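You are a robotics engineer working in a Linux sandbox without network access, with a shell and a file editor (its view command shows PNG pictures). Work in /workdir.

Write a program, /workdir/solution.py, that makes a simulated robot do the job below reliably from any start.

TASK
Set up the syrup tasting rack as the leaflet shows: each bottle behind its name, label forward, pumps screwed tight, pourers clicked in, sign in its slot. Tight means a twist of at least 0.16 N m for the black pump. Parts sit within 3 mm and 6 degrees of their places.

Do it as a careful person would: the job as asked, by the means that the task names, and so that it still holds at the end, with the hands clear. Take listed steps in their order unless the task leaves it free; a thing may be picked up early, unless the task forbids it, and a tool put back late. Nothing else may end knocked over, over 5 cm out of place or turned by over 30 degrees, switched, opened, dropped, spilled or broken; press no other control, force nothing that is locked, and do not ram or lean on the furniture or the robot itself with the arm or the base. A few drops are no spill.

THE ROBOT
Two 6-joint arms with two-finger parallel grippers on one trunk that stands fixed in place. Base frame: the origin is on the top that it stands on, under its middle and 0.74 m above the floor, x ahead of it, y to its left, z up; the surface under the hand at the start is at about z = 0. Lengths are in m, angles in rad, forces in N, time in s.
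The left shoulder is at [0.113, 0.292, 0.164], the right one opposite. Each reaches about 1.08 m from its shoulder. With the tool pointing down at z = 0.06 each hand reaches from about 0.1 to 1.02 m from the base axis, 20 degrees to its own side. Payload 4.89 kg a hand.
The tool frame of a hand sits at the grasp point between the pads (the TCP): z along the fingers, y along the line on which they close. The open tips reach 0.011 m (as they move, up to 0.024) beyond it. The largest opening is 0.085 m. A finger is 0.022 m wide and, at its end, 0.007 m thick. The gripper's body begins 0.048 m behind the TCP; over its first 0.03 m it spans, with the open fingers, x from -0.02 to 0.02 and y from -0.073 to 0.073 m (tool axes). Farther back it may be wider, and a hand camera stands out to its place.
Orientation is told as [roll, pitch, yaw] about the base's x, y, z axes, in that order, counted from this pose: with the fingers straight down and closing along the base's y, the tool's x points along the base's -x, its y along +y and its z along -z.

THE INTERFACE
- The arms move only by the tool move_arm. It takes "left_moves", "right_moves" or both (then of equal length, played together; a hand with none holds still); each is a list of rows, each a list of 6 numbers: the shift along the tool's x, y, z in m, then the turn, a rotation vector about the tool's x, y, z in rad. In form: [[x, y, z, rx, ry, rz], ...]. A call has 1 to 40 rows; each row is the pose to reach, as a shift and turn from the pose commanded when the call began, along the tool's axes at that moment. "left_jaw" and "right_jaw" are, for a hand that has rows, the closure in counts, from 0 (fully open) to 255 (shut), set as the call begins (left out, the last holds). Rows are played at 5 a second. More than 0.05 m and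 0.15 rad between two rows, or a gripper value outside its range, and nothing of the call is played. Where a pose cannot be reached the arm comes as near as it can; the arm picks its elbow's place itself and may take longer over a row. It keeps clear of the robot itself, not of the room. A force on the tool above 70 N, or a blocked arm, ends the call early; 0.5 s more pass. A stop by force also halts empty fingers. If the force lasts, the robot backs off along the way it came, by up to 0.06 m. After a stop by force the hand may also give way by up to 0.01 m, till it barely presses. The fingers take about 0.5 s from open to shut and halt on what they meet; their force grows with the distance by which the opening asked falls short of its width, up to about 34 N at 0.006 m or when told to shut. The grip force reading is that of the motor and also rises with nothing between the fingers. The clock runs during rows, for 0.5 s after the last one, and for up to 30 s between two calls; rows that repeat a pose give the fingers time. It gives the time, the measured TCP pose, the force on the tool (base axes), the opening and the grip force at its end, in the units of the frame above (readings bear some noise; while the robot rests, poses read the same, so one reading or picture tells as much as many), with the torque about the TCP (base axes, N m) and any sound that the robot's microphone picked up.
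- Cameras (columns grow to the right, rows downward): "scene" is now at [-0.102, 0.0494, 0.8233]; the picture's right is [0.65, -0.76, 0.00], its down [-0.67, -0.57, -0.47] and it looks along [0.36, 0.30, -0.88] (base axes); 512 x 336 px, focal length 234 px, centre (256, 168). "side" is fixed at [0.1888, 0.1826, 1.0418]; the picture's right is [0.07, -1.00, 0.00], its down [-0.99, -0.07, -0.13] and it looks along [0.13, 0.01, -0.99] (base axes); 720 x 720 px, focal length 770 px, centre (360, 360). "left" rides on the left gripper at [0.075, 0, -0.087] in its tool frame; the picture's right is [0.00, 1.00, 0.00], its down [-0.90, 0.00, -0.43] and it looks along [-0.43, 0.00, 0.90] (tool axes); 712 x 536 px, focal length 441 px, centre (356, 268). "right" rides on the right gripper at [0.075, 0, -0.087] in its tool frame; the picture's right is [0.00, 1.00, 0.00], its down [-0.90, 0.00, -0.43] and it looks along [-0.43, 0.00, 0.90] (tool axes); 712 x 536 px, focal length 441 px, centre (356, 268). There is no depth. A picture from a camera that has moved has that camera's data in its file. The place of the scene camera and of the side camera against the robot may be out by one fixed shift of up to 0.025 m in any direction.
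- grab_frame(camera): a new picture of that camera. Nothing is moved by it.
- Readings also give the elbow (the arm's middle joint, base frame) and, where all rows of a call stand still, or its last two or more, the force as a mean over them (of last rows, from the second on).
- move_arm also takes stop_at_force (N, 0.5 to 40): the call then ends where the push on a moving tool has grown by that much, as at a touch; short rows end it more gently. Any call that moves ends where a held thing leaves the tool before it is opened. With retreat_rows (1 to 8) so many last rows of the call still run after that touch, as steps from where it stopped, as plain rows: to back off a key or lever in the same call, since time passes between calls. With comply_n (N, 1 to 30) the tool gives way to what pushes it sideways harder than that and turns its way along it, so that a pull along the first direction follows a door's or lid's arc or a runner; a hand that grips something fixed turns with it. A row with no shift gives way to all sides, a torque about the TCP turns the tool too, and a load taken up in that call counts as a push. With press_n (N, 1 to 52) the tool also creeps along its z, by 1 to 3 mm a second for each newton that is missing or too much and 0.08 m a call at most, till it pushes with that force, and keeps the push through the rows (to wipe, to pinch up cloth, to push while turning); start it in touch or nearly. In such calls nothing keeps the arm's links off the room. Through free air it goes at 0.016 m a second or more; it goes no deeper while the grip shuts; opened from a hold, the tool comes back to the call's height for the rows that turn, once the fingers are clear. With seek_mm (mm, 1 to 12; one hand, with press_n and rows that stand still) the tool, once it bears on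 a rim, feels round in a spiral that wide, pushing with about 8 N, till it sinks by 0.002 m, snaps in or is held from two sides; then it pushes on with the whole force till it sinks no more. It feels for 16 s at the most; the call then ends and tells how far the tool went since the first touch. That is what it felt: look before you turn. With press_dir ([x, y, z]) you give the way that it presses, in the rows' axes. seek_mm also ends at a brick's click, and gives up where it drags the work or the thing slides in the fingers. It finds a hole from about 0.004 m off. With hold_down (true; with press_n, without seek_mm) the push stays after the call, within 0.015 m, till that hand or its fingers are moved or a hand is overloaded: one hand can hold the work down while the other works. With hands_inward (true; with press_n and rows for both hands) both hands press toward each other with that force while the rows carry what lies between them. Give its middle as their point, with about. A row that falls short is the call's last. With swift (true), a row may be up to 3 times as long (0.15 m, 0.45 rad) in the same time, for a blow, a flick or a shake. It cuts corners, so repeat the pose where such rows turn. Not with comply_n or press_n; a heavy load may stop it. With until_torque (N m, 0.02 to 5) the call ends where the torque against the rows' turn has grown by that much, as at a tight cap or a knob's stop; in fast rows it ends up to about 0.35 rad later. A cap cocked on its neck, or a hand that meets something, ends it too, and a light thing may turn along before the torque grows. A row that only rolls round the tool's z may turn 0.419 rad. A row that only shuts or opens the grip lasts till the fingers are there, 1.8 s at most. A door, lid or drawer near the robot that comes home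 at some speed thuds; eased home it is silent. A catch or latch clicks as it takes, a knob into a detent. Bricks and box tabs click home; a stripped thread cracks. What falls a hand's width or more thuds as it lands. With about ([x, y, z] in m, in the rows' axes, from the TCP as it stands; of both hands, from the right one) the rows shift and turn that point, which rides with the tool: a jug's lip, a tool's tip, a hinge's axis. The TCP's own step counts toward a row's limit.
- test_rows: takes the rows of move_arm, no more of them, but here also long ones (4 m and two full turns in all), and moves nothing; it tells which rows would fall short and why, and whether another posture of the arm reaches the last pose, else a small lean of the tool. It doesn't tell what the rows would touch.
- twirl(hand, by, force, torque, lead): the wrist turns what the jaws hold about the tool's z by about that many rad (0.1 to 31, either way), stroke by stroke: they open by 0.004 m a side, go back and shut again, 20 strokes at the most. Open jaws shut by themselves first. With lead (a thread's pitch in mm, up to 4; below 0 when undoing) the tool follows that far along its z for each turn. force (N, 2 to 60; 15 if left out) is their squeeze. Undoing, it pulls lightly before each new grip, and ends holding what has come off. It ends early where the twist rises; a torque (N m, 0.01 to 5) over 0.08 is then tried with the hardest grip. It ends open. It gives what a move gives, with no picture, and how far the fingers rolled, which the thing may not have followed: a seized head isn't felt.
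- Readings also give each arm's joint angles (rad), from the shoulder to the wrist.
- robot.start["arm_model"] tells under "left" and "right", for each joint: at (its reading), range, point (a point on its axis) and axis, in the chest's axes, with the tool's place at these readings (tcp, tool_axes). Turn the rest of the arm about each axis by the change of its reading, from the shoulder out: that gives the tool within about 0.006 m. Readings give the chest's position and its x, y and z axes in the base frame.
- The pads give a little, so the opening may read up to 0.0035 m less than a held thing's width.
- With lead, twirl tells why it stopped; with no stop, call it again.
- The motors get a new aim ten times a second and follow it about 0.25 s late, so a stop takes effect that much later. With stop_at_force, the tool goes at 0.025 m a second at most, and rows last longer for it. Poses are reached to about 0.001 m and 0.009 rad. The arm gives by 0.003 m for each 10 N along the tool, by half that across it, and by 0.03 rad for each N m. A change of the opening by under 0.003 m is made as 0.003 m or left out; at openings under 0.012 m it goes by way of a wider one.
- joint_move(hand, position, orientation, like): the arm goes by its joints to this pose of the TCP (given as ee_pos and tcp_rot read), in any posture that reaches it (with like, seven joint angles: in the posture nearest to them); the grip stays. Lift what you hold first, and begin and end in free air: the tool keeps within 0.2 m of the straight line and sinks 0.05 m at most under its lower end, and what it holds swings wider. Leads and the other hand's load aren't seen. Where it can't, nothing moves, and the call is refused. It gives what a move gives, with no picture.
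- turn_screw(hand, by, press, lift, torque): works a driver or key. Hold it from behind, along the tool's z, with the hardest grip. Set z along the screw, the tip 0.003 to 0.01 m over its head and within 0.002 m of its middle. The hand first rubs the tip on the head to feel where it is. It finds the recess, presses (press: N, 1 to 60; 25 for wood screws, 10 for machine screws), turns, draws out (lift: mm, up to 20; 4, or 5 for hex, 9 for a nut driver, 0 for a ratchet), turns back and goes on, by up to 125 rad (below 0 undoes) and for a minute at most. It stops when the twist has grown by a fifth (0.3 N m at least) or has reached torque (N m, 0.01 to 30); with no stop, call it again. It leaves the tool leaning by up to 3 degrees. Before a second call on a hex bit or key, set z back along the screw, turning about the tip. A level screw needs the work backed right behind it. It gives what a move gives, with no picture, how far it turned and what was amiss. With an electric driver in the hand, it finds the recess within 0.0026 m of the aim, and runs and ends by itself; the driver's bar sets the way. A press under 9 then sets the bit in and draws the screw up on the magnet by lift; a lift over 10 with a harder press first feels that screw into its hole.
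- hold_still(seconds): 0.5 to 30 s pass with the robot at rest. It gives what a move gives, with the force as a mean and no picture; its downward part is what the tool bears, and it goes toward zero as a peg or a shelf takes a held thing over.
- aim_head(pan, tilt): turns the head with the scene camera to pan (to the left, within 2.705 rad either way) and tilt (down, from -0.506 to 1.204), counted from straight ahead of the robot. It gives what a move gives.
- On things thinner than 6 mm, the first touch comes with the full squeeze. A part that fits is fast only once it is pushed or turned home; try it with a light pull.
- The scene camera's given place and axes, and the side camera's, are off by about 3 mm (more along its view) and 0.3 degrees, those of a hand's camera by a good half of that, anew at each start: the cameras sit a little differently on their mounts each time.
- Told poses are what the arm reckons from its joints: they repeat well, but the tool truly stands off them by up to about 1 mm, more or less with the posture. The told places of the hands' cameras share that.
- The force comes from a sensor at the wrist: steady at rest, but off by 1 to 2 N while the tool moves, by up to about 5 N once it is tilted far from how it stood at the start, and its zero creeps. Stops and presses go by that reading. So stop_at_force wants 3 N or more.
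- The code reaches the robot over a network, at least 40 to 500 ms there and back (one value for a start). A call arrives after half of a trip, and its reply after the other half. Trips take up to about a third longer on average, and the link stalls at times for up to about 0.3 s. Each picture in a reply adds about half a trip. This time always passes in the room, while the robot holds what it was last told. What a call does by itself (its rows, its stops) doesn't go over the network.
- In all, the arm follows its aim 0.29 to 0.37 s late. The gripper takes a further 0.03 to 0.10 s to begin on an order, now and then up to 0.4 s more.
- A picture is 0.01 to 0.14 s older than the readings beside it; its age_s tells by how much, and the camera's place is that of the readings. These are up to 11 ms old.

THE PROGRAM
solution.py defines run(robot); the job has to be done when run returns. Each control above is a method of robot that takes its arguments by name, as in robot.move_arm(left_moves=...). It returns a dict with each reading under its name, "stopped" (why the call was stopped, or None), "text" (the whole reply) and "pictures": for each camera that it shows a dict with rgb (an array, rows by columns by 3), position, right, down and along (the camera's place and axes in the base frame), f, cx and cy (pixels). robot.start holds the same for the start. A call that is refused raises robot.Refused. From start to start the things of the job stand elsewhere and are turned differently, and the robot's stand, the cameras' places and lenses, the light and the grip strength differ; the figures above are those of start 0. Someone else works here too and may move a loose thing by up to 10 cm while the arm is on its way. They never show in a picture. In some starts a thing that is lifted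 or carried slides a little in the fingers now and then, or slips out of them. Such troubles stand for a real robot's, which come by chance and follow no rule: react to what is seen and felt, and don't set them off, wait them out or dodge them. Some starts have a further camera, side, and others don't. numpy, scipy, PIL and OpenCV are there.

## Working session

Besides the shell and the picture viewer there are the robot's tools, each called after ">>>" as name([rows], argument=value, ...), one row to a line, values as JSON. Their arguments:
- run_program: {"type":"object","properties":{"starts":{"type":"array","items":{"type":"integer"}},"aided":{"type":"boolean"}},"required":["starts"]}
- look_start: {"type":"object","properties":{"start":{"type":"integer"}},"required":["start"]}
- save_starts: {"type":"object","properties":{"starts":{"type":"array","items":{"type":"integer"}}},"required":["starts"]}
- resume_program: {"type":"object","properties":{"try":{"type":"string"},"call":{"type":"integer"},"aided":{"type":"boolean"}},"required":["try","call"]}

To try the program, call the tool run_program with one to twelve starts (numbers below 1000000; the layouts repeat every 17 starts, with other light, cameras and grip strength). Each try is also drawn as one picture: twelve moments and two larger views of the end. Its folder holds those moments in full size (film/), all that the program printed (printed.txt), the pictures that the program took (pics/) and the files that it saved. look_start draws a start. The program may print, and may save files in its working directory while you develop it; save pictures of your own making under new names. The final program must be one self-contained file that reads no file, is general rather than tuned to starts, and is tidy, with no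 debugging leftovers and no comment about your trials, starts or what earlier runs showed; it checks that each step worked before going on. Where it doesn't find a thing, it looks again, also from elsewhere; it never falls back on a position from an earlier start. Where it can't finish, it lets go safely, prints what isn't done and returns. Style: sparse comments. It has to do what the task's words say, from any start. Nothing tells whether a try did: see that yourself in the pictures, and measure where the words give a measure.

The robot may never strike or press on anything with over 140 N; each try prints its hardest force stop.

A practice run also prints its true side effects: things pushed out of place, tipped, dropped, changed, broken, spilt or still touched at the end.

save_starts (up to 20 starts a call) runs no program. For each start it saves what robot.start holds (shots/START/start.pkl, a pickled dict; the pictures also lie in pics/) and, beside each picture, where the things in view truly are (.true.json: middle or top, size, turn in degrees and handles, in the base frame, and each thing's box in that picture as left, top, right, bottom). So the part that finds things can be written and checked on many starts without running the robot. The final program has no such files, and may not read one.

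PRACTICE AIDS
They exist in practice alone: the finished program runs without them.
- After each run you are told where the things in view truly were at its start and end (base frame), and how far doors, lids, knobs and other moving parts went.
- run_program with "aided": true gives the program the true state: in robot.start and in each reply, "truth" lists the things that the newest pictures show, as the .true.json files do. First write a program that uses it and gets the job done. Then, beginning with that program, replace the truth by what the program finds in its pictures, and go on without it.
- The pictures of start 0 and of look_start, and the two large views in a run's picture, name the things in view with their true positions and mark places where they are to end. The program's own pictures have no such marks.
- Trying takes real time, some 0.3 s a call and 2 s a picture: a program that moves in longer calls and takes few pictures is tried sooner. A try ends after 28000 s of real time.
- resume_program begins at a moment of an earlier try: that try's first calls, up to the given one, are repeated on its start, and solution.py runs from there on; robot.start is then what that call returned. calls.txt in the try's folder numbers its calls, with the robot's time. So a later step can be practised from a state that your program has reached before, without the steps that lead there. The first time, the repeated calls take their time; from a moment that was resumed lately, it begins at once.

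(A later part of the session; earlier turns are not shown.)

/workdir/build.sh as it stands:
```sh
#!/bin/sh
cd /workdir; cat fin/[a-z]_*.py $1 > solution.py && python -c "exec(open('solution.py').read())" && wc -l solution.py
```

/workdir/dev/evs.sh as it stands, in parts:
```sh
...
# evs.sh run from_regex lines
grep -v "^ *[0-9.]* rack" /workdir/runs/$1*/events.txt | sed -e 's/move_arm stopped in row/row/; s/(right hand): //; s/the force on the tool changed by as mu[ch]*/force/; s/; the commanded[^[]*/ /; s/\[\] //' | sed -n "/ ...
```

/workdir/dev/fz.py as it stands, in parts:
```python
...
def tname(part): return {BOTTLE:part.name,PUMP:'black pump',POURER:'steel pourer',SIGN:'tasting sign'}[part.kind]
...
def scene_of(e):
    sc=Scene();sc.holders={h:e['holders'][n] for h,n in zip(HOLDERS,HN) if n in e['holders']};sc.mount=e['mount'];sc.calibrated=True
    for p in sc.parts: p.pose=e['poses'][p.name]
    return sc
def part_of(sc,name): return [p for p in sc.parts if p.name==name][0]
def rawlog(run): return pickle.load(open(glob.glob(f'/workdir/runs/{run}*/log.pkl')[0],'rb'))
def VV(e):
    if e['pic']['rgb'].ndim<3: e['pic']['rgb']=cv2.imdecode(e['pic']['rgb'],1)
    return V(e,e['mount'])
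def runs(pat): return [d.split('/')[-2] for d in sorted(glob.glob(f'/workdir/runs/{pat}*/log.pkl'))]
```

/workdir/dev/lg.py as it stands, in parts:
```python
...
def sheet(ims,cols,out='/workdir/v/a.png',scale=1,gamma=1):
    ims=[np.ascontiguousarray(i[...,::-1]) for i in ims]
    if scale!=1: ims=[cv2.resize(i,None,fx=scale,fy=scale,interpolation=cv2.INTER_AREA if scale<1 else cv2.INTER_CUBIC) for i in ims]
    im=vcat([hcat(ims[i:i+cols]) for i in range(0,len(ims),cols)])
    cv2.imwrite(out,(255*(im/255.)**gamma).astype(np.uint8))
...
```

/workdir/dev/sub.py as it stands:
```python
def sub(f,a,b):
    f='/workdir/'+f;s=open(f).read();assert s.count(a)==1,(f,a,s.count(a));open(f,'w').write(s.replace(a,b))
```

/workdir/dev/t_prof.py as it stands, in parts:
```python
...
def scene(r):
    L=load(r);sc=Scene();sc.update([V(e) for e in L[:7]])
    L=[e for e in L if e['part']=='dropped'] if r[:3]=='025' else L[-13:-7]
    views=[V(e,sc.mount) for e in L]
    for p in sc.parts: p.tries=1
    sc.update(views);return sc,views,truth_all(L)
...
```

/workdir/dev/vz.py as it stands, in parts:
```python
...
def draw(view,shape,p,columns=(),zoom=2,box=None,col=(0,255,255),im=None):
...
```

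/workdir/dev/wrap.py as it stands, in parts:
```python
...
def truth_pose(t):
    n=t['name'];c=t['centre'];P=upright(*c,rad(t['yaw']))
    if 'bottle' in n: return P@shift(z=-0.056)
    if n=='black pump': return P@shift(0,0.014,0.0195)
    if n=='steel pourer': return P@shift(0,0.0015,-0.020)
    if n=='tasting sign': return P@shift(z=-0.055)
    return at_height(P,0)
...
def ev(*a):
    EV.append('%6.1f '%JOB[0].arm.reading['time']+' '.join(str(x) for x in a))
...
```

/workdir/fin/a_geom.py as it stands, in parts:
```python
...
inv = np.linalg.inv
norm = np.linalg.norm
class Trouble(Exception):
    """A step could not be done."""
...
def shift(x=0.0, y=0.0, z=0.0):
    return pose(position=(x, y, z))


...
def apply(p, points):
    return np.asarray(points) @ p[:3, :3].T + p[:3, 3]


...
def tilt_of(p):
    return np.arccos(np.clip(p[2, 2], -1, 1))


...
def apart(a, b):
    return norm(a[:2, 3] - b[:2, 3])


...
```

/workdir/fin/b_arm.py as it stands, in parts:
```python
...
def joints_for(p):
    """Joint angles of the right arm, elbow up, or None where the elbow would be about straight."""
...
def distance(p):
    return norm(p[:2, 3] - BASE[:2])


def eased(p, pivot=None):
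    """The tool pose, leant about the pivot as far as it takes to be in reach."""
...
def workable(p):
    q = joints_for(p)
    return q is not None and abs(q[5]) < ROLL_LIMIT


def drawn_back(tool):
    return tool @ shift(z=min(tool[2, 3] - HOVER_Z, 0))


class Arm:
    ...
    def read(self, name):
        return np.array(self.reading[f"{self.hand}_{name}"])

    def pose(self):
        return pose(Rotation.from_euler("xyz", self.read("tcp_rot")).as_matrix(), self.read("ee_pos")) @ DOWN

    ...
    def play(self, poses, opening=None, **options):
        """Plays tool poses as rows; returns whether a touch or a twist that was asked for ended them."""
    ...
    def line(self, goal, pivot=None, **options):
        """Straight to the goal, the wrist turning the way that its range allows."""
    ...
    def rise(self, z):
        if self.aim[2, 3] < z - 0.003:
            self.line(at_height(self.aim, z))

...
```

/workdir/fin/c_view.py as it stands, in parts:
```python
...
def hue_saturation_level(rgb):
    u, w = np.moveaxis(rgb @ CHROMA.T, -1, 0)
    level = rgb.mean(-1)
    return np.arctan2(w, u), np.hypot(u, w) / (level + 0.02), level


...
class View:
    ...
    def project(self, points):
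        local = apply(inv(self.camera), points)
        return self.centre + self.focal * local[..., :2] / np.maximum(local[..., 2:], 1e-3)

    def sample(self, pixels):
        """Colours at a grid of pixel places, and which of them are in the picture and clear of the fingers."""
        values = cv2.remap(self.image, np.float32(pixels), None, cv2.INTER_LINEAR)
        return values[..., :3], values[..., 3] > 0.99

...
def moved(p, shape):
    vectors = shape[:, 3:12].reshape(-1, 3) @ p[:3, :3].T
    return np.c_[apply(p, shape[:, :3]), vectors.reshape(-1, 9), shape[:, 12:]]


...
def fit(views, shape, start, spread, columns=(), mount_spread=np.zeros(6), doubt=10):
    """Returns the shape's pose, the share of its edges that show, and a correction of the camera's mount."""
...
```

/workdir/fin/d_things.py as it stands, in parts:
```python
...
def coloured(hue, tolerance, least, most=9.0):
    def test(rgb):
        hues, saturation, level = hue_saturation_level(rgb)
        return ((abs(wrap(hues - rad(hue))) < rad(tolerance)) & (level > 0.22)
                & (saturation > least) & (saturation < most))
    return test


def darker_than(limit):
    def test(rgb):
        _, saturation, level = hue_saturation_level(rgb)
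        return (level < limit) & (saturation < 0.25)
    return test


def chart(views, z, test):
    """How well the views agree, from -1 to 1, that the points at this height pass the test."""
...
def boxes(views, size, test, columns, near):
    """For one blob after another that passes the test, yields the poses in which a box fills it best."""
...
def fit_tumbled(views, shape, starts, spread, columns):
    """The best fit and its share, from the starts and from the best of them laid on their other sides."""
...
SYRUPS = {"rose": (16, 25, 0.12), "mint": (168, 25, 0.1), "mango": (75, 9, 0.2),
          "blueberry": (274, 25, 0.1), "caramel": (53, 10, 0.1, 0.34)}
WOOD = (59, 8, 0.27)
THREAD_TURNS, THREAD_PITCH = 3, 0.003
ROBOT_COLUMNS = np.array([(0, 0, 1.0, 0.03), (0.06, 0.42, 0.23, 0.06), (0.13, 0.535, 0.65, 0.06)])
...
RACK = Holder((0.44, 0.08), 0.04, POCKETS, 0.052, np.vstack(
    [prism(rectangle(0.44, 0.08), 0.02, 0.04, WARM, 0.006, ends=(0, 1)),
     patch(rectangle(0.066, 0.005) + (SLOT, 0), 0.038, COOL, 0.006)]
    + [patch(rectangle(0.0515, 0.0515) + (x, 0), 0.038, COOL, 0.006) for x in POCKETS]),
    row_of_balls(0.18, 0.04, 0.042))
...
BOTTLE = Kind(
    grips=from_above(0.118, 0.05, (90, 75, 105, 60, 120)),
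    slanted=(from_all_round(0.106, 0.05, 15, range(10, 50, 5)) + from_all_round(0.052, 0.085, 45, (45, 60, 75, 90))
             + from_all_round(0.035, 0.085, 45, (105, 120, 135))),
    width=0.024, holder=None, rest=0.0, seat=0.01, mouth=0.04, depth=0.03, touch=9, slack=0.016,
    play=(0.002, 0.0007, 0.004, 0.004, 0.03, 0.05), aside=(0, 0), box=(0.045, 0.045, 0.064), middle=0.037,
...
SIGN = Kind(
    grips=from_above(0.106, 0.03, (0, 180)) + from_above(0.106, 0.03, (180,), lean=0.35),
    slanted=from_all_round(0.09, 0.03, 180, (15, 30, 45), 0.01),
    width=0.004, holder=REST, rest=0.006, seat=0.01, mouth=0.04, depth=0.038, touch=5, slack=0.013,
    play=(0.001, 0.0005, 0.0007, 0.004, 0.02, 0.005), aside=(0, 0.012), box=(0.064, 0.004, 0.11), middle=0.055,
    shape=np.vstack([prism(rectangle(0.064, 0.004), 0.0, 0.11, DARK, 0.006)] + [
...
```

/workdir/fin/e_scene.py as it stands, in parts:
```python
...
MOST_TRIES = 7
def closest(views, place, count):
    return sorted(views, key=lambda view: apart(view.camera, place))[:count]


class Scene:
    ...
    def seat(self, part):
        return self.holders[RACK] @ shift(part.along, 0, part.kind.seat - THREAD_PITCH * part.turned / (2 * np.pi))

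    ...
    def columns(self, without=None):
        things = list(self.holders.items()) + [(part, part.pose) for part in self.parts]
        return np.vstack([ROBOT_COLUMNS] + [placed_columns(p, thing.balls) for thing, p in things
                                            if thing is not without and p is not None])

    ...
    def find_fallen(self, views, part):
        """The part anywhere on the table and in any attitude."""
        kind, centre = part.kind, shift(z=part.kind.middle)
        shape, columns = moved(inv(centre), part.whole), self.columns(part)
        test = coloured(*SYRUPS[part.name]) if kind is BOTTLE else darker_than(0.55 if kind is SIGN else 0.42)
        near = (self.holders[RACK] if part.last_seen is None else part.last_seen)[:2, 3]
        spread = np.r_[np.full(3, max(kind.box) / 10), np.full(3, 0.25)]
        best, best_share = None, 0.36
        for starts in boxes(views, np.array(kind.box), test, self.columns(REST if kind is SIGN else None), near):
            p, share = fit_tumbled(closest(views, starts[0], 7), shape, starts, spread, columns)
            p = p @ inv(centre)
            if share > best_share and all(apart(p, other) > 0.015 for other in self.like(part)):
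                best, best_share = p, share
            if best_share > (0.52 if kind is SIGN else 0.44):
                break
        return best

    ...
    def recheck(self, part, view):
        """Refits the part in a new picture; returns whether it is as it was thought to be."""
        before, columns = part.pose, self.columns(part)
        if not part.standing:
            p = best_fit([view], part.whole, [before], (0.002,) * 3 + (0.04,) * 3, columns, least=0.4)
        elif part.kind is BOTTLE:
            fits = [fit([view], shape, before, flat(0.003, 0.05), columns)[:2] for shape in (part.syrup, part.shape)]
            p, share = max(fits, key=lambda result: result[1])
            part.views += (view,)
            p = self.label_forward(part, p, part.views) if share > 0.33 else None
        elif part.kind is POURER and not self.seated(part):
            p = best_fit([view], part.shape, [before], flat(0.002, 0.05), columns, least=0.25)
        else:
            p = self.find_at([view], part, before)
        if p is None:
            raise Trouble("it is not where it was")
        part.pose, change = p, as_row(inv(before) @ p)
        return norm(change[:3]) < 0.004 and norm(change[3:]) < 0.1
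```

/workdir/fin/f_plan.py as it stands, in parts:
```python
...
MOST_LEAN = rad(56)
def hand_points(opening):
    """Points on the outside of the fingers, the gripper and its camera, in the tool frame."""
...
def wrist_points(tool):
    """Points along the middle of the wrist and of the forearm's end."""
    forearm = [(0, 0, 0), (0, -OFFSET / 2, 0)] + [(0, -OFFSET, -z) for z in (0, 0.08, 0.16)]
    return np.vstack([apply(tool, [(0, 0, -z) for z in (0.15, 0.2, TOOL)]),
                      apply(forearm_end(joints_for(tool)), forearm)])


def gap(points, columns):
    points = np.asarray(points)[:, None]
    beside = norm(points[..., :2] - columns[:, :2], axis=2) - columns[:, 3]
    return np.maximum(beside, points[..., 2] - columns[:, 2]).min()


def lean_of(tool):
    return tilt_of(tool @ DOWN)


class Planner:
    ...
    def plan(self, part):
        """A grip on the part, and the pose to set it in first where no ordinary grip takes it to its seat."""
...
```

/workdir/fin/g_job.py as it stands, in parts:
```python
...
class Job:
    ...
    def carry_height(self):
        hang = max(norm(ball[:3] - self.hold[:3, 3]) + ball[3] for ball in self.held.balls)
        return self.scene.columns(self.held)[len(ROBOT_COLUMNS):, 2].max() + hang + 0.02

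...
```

```bash
cd /workdir && cat > dev/t_why.py <<'E'
exec(open('dev/fz.py').read())
from collections import Counter
def why(pl,p,grip,columns):
    tool=p@grip.tool
    for n,near in zip(('at','up','back9','hover'),(tool,shift(z=0.05)@tool,tool@shift(z=-0.09),drawn_back(tool))):
        if joints_for(near) is None: return 'reach '+n
        if not workable(near): return 'roll '+n
    hand,wrist=apply(tool,hand_points(grip.opening)),wrist_points(tool)
    hand=np.vstack([hand-back*tool[:3,2] for back in (0,0.03,0.07)])
    if gap(hand,columns)<-.003: return 'hand'
    if gap(wrist,columns)-.06<-.003: return 'wrist'
    if hand[:,2].min()<.0015: return 'table'
    if wrist[:,2].min()<.08: return 'wrist low'
    return 'ok'
def setup(run,i):
    L=rawlog(run);first=[e for e in L if e['tag']=='take'][0];sc=scene_of(L[i]);return sc,Planner(scene_of(first))
if __name__=='__main__' and len(sys.argv)>1:
  for a in sys.argv[1:]:
    run,i,name=a.split(':');sc,pl=setup(run,int(i));pl.scene=sc;part=part_of(sc,name)
    for bare in (0,1):
        if bare:
            for b in sc.parts[:5]:
                if b is not part: b.pose=sc.seat(b)
        cols=sc.columns(part);mid=part.pose@shift(z=part.kind.middle)
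        grips=[g for g in part.kind.slanted if lean_of(part.pose@g.tool)<MOST_LEAN and apart(part.pose@g.tool,mid)<.055]
        try: t=time.time();g,goal=pl.plan(part);r='plan lean %d goal tilt %d'%(np.degrees(lean_of(part.pose@g.tool)),np.degrees(tilt_of(goal)))
        except Trouble as e: r=str(e)
        print(a,'racked' if bare else 'as is','r %.2f'%distance(mid),dict(Counter(why(pl,part.pose,g,cols) for g in grips)),r,'%.1fs'%(time.time()-t))
E
python dev/t_why.py 027_start133:33:blueberry 027_start137:21:blueberry 027_start139:22:mint 027_start140:21:mint
```

```text
027_start133:33:blueberry as is r 0.97 {'reach at': 22, 'table': 2, 'wrist': 6, 'reach up': 2, 'ok': 2} the hand cannot get at it 0.1s
027_start133:33:blueberry racked r 0.97 {'reach at': 22, 'wrist': 6, 'reach up': 2, 'ok': 4} plan lean 30 goal tilt 89 0.5s
027_start137:21:blueberry as is r 0.96 {'reach at': 20, 'roll at': 4, 'table': 2, 'wrist': 4, 'ok': 2, 'hand': 1, 'roll back9': 1} the hand cannot get at it 0.1s
027_start137:21:blueberry racked r 0.96 {'reach at': 20, 'roll at': 4, 'table': 3, 'hand': 3, 'ok': 3, 'roll back9': 1} plan lean 15 goal tilt 89 0.6s
027_start139:22:mint as is r 0.66 {'hand': 19, 'table': 6, 'ok': 2, 'reach hover': 2, 'reach back9': 4, 'roll back9': 1} the hand cannot get at it 0.2s
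027_start139:22:mint racked r 0.66 {'hand': 19, 'table': 6, 'ok': 2, 'reach hover': 2, 'reach back9': 4, 'roll back9': 1} plan lean 30 goal tilt 89 0.5s
027_start140:21:mint as is r 0.73 {'reach at': 6, 'reach back9': 4, 'hand': 20, 'roll at': 1, 'roll hover': 1, 'reach hover': 2} the hand cannot get at it 0.2s
027_start140:21:mint racked r 0.73 {'reach at': 6, 'reach back9': 4, 'ok': 8, 'table': 5, 'wrist': 4, 'roll at': 1, 'roll hover': 1, 'reach hover': 2, 'hand': 3} plan lean 13 goal tilt 91 0.8s
```

```bash
cd /workdir && grep -E "DROP|update|plan|raised|left the|lower|recheck" runs/027_start138/events.txt | grep -v "take raised" | sed -e 's/array//g' | cut -c1-150 | sed -n '24,34p'; cat > /tmp/a.py <<'E'
exec(open('dev/fz.py').read())
ims=[]
for r,name,rng in (('027_start134','caramel',range(20,33)),('027_start137','caramel',range(72,85)),('027_start138','blueberry',range(55,68))):
    L=rawlog(r);c=[]
    for i in rng:
        t=[t for t in L[i]['truth'] if name in t['name']]
        if t and L[i]['tag']=='look_round': c.append((i,t[0]))
    print(r,c[0][1]['centre'],c[0][1]['tilt'],c[0][1]['yaw'])
    for i,t in (c[0],c[len(c)//4],c[len(c)//2-1]):
        v=VV(L[i]);u=v.project(np.array(t['centre'])).astype(int);im=np.pad(L[i]['pic']['rgb'],((200,200),(200,200),(0,0)))[u[1]+200-110:u[1]+200+110,u[0]+200-130:u[0]+200+130];ims.append(im)
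sheet(ims,3,scale=1.3,gamma=.8)
E
python /tmp/a.py
```

```text
 512.2 recheck True [ 0.3 -0.3  0.   0.1  0. ] pic 53
 517.7 recheck True [ 0.2  0.2  0.  -0.1  0. ] pic 54
 525.3 DROP blueberry [334.9 223.  288.6]
 560.7 update 4 missing ['blueberry'] fallen [] pic 60
 601.6 update 4 missing [] fallen [('blueberry', ([340.8, 218.4,  14. ]), ([ 0.6, -0.1,  0.8]))] pic 67
 601.6 plan grip [   1.8    1.   117.8  -13.1   -3.5 -149.5] lean 32 9 goal [463.8 258.9   0. ] 0
 639.0 recheck raised it is not where it was
 674.1 update 4 missing ['blueberry'] fallen [] pic 74
 716.3 update 4 missing [] fallen [('blueberry', ([341.5, 216.8,  13.6]), ([ 0.6, -0.1,  0.8]))] pic 81
 716.3 plan grip [ -1.5   1.5 117.8  -3.9  -9.5 -44.9] lean 30 9 goal [463.8 258.9   0. ] 0
 752.6 recheck raised it is not where it was
027_start134 [0.306, 0.234, 0.061] 48 -155.0
027_start137 [0.243, 0.185, 0.025] 90 -42.0
027_start138 [0.372, 0.213, 0.059] 37 -11.0
```

View /workdir/v/a.png

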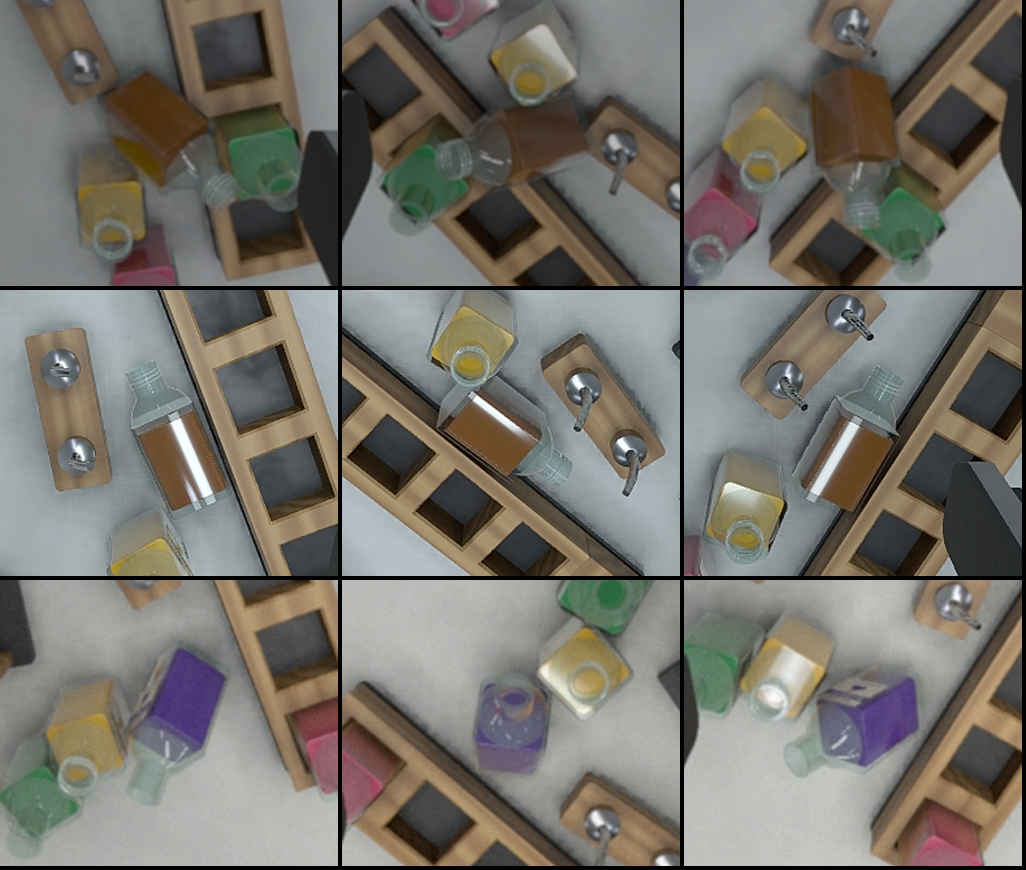

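```bash
cd /workdir && grep -l "left the tool" runs/0*/events.txt runs/0*/printed.txt | cut -d/ -f2 | sort -u | tr '\n' ' '; echo; for f in runs/02[2-7]*/events.txt; do awk -v f=$(echo $f | cut -d/ -f2) '/==/{p=$3" "$4} /call.*left the tool/{print f,p,$0}' $f | sed -e 's/move_arm stopped in//; s/(right hand).*left the tool[^[]*//' | head -3| cut -c1-150; done; grep -h "left the tool" runs/01[5-6]*/printed.txt | cut -c1-200 | head
```

```text
015_start55 016_start108 016_start110 023_start113 023_start114 023_start115 023_start119 025_start127 026_start129 027_start133 027_start134 027_start135 027_start136 027_start137 027_start138 027_start139 027_start140 
023_start113 blueberry pourer 1045.5    call 578  row 17 [] [175.7 204.9 145.7] [0.2, -0.2, 0.3]
023_start113 blueberry pourer 1169.2    call 642  row 6 [] [173.  200.7 148.2] [0.4, -0.3, 0.9]
023_start113 blueberry pourer 1355.5    call 746  row 12 [] [177.4 205.2 147.4] [0.5, -0.7, -0.1]
023_start114 blueberry call  208.1    call 109  row 4 [] [409.1 374.7 287.8] [0.4, 0.2, -0.8]
023_start115 blueberry call  256.9    call 151  row 4 ['heard: thud'] [447.8 122.8 289. ] [0.0, -0.8, -0.2]
023_start119 mint pourer  959.4    call 528  row 1 [] [248.7 339.7 145.9] [-1.3, 0.4, 0.9]
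023_start119 mint pourer 1169.1    call 645  row 9 [] [248.3 336.7 149.4] [-0.7, 0.8, -0.2]
025_start127   164.4    call 108  row 4 [] [451.3 168.8 158.4] [0.2, -0.6, -0.2]
026_start129 mint call   99.3    call 58  row 4 [] [457.  167.7 158. ] [0.2, -0.6, 0.1]
027_start139 mint call   86.6    call 39  row 4 [] [475.  137.3 158. ] [0.0, 0.0, -0.2]
 45.9 LOST lift mango stopped in row 4 (right hand): the held thing left the tool; the commanded pose is now the measured one [0.348 0.228 0.267] 0.0 []
 42.2 LOST lift mint stopped in row 4 (right hand): the held thing left the tool; the commanded pose is now the measured one [0.446 0.13  0.158] 0.0 []
140.1 LOST lift blueberry stopped in row 4 (right hand): the held thing left the tool; the commanded pose is now the measured one [0.463 0.415 0.158] 0.0 []
```

```bash
cd /workdir && cat > /tmp/a.py <<'E'
exec(open('dev/fz.py').read())
ims=[]
L=rawlog('027_start138')
for i in (21,35,68,82):
    e=L[i];sc=scene_of(e);part=part_of(sc,e['part']);v=VV(e);cols=sc.columns(part)
    t=[t for t in e['truth'] if e['part'] in t['name']][0]
    p,s,_=fit([v],part.whole,part.pose,(0.002,)*3+(0.04,)*3,cols)
    print(i,e['tag'],'share %.2f'%s,(apply(part.pose,(0,0,.056))-t['centre'])*1000,(apply(p,(0,0,.056))-t['centre'])*1000,np.degrees(tilt_of(p)).round(),t['tilt'])
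    if i>30: ims.append(draw(v,part.whole,p,cols,zoom=1))
sheet(ims,3,scale=.8)
E
python /tmp/a.py
```

```text
21 take share 0.54 [ 1.9 -0.2  1.2] [ 1.5  0.2 -0.8] 89.0 90
35 take share 0.60 [-0.3  0.7  0.9] [ 0.1 -0.1 -0.6] 91.0 90
68 take share 0.39 [ 1.6 -0.4  0. ] [ 0.4 -0.9 -1.1] 37.0 37
82 take share 0.35 [ 1.9 -1.3 -0.1] [ 0.4 -0.7 -1. ] 37.0 37
```

View /workdir/v/a.png

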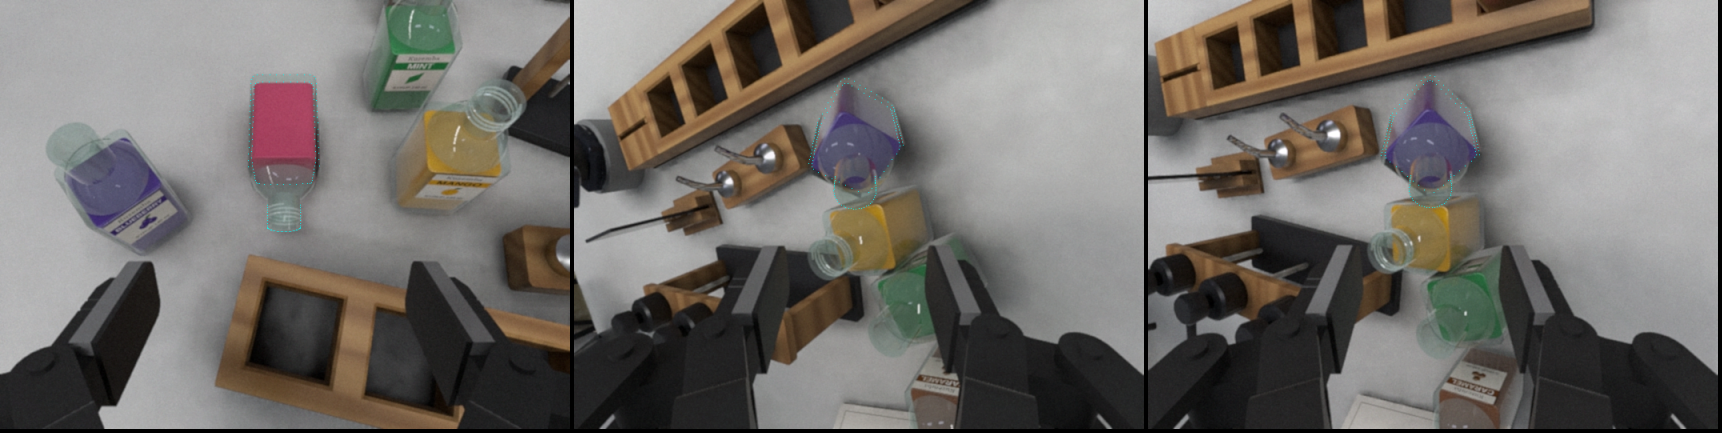

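```bash
cd /workdir && cat >> dev/fz.py <<'E'
def surveys(run):
    "(first index, entries) of each block of ring looks"
    L=rawlog(run);out=[];i=0
    while i<len(L):
        if L[i]['tag']=='look_round':
            j=i
            while j+1<len(L) and L[j+1]['tag']=='look_round' and not (j>i and np.allclose(L[j+1]['tool'],L[0]['tool'],atol=.003)): j+=1
            out.append((i,L[i:j+1]));i=j
        i+=1
    return out
E
cat > /tmp/a.py <<'E'
exec(open('dev/fz.py').read())
for r,name,firsts in (('027_start134','caramel',(20,33,46)),('027_start137','caramel',(72,85,98))):
    for i,es in surveys(r):
        if len(es)<9 or i<firsts[0]-1 or i>firsts[-1]+3: continue
        sc=scene_of(es[-1]);part=part_of(sc,name);views=[VV(e) for e in es]
        t=[t for e in es for t in e['truth'] if name in t['name']][0];c=np.array(t['centre'])
        kind,centre=part.kind,shift(z=part.kind.middle);shape,columns=moved(inv(centre),part.whole),sc.columns(part)
        spread=np.r_[np.full(3,max(kind.box)/10),np.full(3,0.25)];print(r,i,len(es))
        for starts in boxes(views,np.array(kind.box),coloured(*SYRUPS[name]),sc.columns(None),c[:2]):
            d=norm(starts[0][:3,3]-c)
            if d<.06:
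                p,s=fit_tumbled(closest(views,starts[0],7),shape,starts,spread,columns);p=p@inv(centre)
                print('   blob',(starts[0][:3,3]-c)*1000,'share %.2f'%s,(apply(p,(0,0,.056))-c)*1000,np.degrees(tilt_of(p)).round(),t['tilt'])
            else: print('   far %.2f'%d,end='')
        print()
        if i in(20,72) or i in(19,71): 
            ch=[np.clip(chart(views,z,coloured(*SYRUPS[name]))*127+128,0,255).astype(np.uint8)[::-1] for z in(.02,.045)]
            cv2.imwrite('v/%s.png'%r[-3:],np.hstack(ch))
            cols=np.array([v.sample(v.project(c[None,None]-(0,0,0)))[0][0,0] for v in views]);h,s,l=hue_saturation_level(cols);print(np.degrees(h),s*100,l*100)
E
python /tmp/a.py; python - <<'E'
import cv2,numpy as np
cv2.imwrite('/workdir/v/a.png',np.hstack([cv2.imread('/workdir/v/%s.png'%n) for n in('134','137')]))
E
```

```text
027_start134 20 38
   blob [1.  5.1 6.3] share 0.22 [-4.1 15.   8.4] 69.0 48
   far 0.09   far 0.06   far 0.07   far 0.42   far 0.16
[54.6 44.3 39.5 53.  51.9 50.5 47.9 28.9 56.6 54.9 51.1 50.6 50.6 55.3 49.5 40.4 54.  53.4 51.6 59.  52.5  0.   0.  50.  52.9 54.1 55.8 42.6 30.6 53.8 51.3 50.5 57.1
 51.7 56.2 54.9 51.  53.5] [103.7   7.5   4.7  72.9  68.3  66.3  33.5   3.9  14.5  21.4  62.7  75.6  62.4 105.6   8.1   5.3  71.4  69.3  68.7   5.1  14.4   0.    0.   56.7  54.8  93.8 104.5   6.3
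   4.3  73.4  69.   69.7  66.8  15.2  15.1  55.1  56.2  71.4] [29.9 47.6 57.5 27.6 30.5 37.8 40.5 59.8 42.  37.4 32.1 27.9 35.6 29.6 49.9 57.4 28.  30.4 36.5 48.4 39.   0.   0.  31.3 34.5 33.9 30.1 52.  51.5 27.8 29.9 36.7 30.3
 46.7 44.7 30.9 35.3 32.9]
027_start137 72 13
   blob [  4.1  12.2 -45.1] share 0.57 [ 0.4 -0.1 -0.2] 89.0 90
   blob [ 39.3 -24.4  22.6] share 0.53 [0.3 0.1 0.3] 90.0 90
   blob [ 15.   13.9 -36.8] share 0.53 [0.3 0.2 0.2] 89.0 90
   far 0.07   blob [24.7 38.9 15.4] share 0.25 [27.2 33.2 23.7] 57.0 90
   far 0.10
[51.6 57.2 52.5 52.  53.2 49.1 53.4 51.6 24.1 53.7 56.4 43.8 49.7] [ 60.  107.3  74.6  53.2  71.9   8.7  83.3  69.4  10.   82.8 102.9   4.1   5.6] [ 47.   34.2  39.5  45.1  39.9 114.4  41.2  43.3  93.7  37.1  32.  143.4 145.2]
027_start137 85 37
   blob [  5.   12.9 -28.1] share 0.61 [-0.6  0.9  0.5] 90.0 90
   blob [30.8  7.8 18. ] share 0.56 [-0.4  0.6  0. ] 90.0 90
   blob [  5.   18.9 -36.8] share 0.61 [-0.6  0.9  0.5] 90.0 90
   far 0.25   far 0.07   blob [29.5 34.9 -1.1] share 0.60 [-0.7  0.8  0.4] 90.0 90
```

View /workdir/v/a.png

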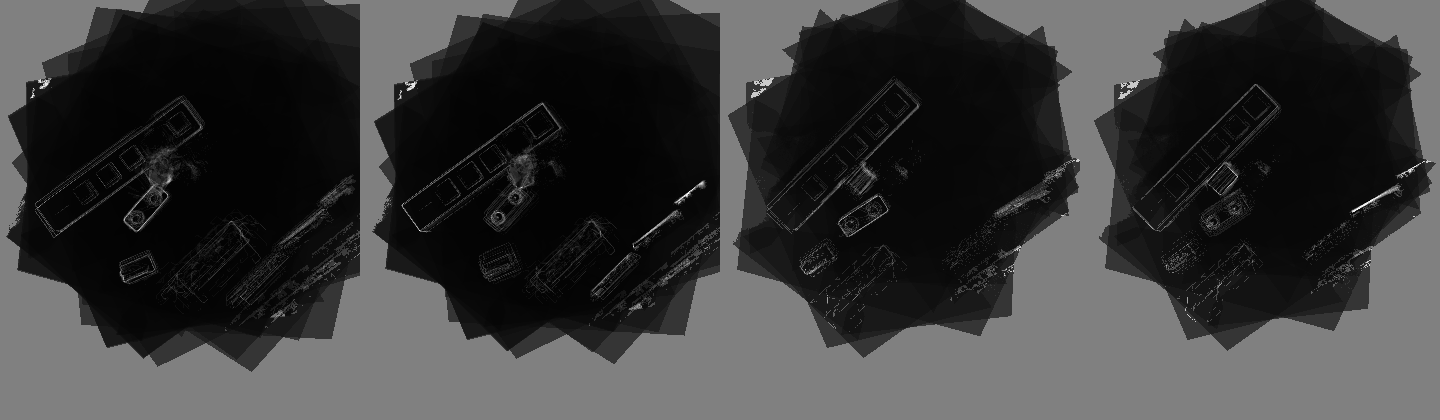

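```bash
cd /workdir && sed -i "s/L\[0\]\['tool'\],atol=.003/L[0]['tool'],atol=.02/" dev/fz.py && cat > /tmp/a.py <<'E'
exec(open('dev/fz.py').read())
rng=np.random.default_rng(0)
def stats(rgb):
    h,s,l=hue_saturation_level(rgb);m=s>.3
    return 'hue',np.percentile(np.degrees(h[m]),[10,50,90]),'sat',np.percentile(s[m]*100,[10,50,90]).round(),'lev',np.percentile(l[m]*100,[10,50,90]).round(),'%.2f'%m.mean()
for r in runs('02[57]'):
    S=surveys(r);i,es=S[-1];sc=scene_of(es[-1]);views=[VV(e) for e in es]
    t=[t for e in es for t in e['truth'] if 'caramel' in t['name']][0]
    if t['tilt']<20: continue
    pts=np.array(t['centre'])+rng.normal(size=(1,60,3))*.005-(0,0,0.0)
    get=lambda pts:np.vstack([v.sample(v.project(pts))[0][v.sample(v.project(pts))[1]] for v in views])
    print(r,[len(x[1]) for x in S],'\n caramel',*stats(get(pts)))
    pts=apply(sc.holders[RACK],np.dstack([rng.uniform(-.2,.2,100),rng.choice([-.033,.033],100),np.full(100,.04)]));print(' wood   ',*stats(get(pts)))
E
python /tmp/a.py
```

```text
Traceback (most recent call last):
  File "/tmp/a.py", line 7, in <module>
    S=surveys(r);i,es=S[-1];sc=scene_of(es[-1]);views=[VV(e) for e in es]
                      ~^^^^
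IndexError: list index out of range
```

```bash
cd /workdir && sed -i "s/S=surveys(r);i,es=S\[-1\]/S=surveys(r) or [(0,[e for e in rawlog(r) if e['part']=='dropped'])];i,es=S[-1]/" /tmp/a.py && python /tmp/a.py
```

```text
027_start134 [6, 6, 13, 13, 12, 13, 12] 
 caramel hue [49.8 52.5 56.1] sat [ 51.  70. 107.] lev [28. 32. 37.] 0.67
 wood    hue [56.5 59.5 63. ] sat [41. 48. 55.] lev [58. 68. 79.] 0.97
027_start137 [6, 13, 12, 13, 13, 11, 13, 13, 11, 13, 12] 
 caramel hue [50.4 54.6 56.3] sat [ 46.  84. 104.] lev [34. 38. 50.] 0.71
 wood    hue [56.5 59.6 62.9] sat [42. 48. 54.] lev [61. 72. 84.] 1.00
```

```bash
cd /workdir && cat > /tmp/p.py <<'E'
exec(open('dev/sub.py').read())
sub('fin/d_things.py','''WOOD = (59, 8, 0.27)
''','''SYRUPS_SIDEWAYS = {**SYRUPS, "caramel": (52, 5, 0.3)}
WOOD = (59, 8, 0.27)
''')
sub('fin/e_scene.py','''test = coloured(*SYRUPS[part.name]) if kind is BOTTLE else darker_than(0.55 if kind is SIGN else 0.42)''','''test = coloured(*SYRUPS_SIDEWAYS[part.name]) if kind is BOTTLE else darker_than(0.55 if kind is SIGN else 0.42)''')
sub('fin/e_scene.py','''(0.002,) * 3 + (0.04,) * 3, columns, least=0.4)''','''(0.002,) * 3 + (0.04,) * 3, columns, least=0.28)''')
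E
python /tmp/p.py; cat > dev/t_fal.py <<'E'
exec(open('dev/fz.py').read())
# run:name:firstpic[:count]
for a in sys.argv[1:]:
    r,name,first,*n=a.split(':');n=int(n[0]) if n else 2
    for i,es in [s for s in surveys(r) if s[0]>=int(first) and len(s[1])>8][:n]:
        sc=scene_of(es[-1]);part=part_of(sc,name);views=[VV(e) for e in es]
        T={tuple(t['centre']):t for e in es for t in e['truth'] if tname(part) in t['name'] and 'block' not in t['name']}
        t=max(T.values(),key=lambda t:t['tilt']);c=np.array(t['centre']);part.last_seen=shift(*c)@shift(.03,.03)
        t0=time.time();p=sc.find_fallen(views,part)
        off=(inv(truth_pose(t))@shift(*c))[:3,3]
        print(r,i,name,'true',c*1000,t['tilt'],None if p is None else ((apply(p,off)-c)*1000,np.degrees(tilt_of(p)).round()),'%.0fs'%(time.time()-t0))
E
python dev/t_fal.py 027_start134:caramel:20:3 027_start137:caramel:72:3
```

```text
027_start134 20 caramel true [306. 234.  61.] 48 None 78s
027_start134 33 caramel true [306. 234.  61.] 48 None 76s
027_start134 46 caramel true [306. 234.  61.] 48 (array([ 28.4,  75.2, -41.4]), np.float64(55.0)) 65s
027_start137 72 caramel true [243. 185.  25.] 90 (array([0.4, 0.1, 0.2]), np.float64(89.0)) 31s
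027_start137 85 caramel true [243. 185.  25.] 90 (array([-0.6,  1.3,  1.3]), np.float64(91.0)) 30s
027_start137 98 caramel true [243. 185.  25.] 90 (array([ 0.8, -0.1,  0.4]), np.float64(91.0)) 29s
```

```bash
cd /workdir && cat > dev/x_drop.py <<'E'

# ---- injected drops: CHOOSE names parts dropped once in their first carry; WANTED tells which parts are worked on
_insert=Job.insert;DROP={};RNG=[None]
def insert(s,part):
    if DROP.get(part.name):
        DROP[part.name]-=1;a=s.arm;rng=RNG[0];h=s.carry_height();u=rng.random()
        if u<.85:
            a.rise(a.aim[2,3]+rng.uniform(.1,1)*(h-a.aim[2,3]));d=rng.normal(size=2);d*=.03/norm(d)
        else:
            g=s.scene.seat(part)[:3,3];f=rng.uniform(.1,.6)
            a.rise(h);d=(g-a.aim[:3,3])[:2];a.line(shift(*(d*f))@a.aim);d*=.03/norm(d)
        ev('DROP',part.name,a.aim[:3,3]*1000)
        if part.kind is BOTTLE: a.play([eased(shift(*(d*k),.01)@a.aim) for k in (-.5,-1,-1,-1)])
        a.play([eased(shift(*(d*k))@a.aim) for k in (.5,1.5,2.5)] if part.kind is BOTTLE else [a.aim]*3,.05)
        raise Trouble('injected')
    _insert(s,part)
Job.insert=insert
_next=Scene.next_part
def next_part(s):
    if RNG[0] is None:
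        RNG[0]=rng=np.random.default_rng(int(abs(s.parts[0].pose[0,3])*1e7)%100000)
        for n in CHOOSE(s.parts,rng): DROP[n]=1
    every=s.parts;s.parts=[p for p in every if p.kind is BOTTLE or WANTED(p)]
    part=_next(s);s.parts=every
    return part if any(WANTED(p) and not p.done and p.tries<MOST_TRIES for p in every) else None
Scene.next_part=next_part
_print=print
def print(*a,**k):
    if not str(a[0]).startswith('Not done'): _print(*a,**k)
    else: _print('Left:',[p.name for p in JOB[0].scene.parts if WANTED(p) and not p.done])
E
cat > dev/x_bot.py <<'E'
def CHOOSE(P,rng):
    B=sorted(P[:5],key=lambda p:distance(p.pose));return [B[rng.integers(3)].name,B[3+rng.integers(2)].name]
def WANTED(p): return p.kind is BOTTLE
E
./build.sh "dev/wrap.py dev/x_drop.py dev/x_bot.py"
```

```text
1429 solution.py
```

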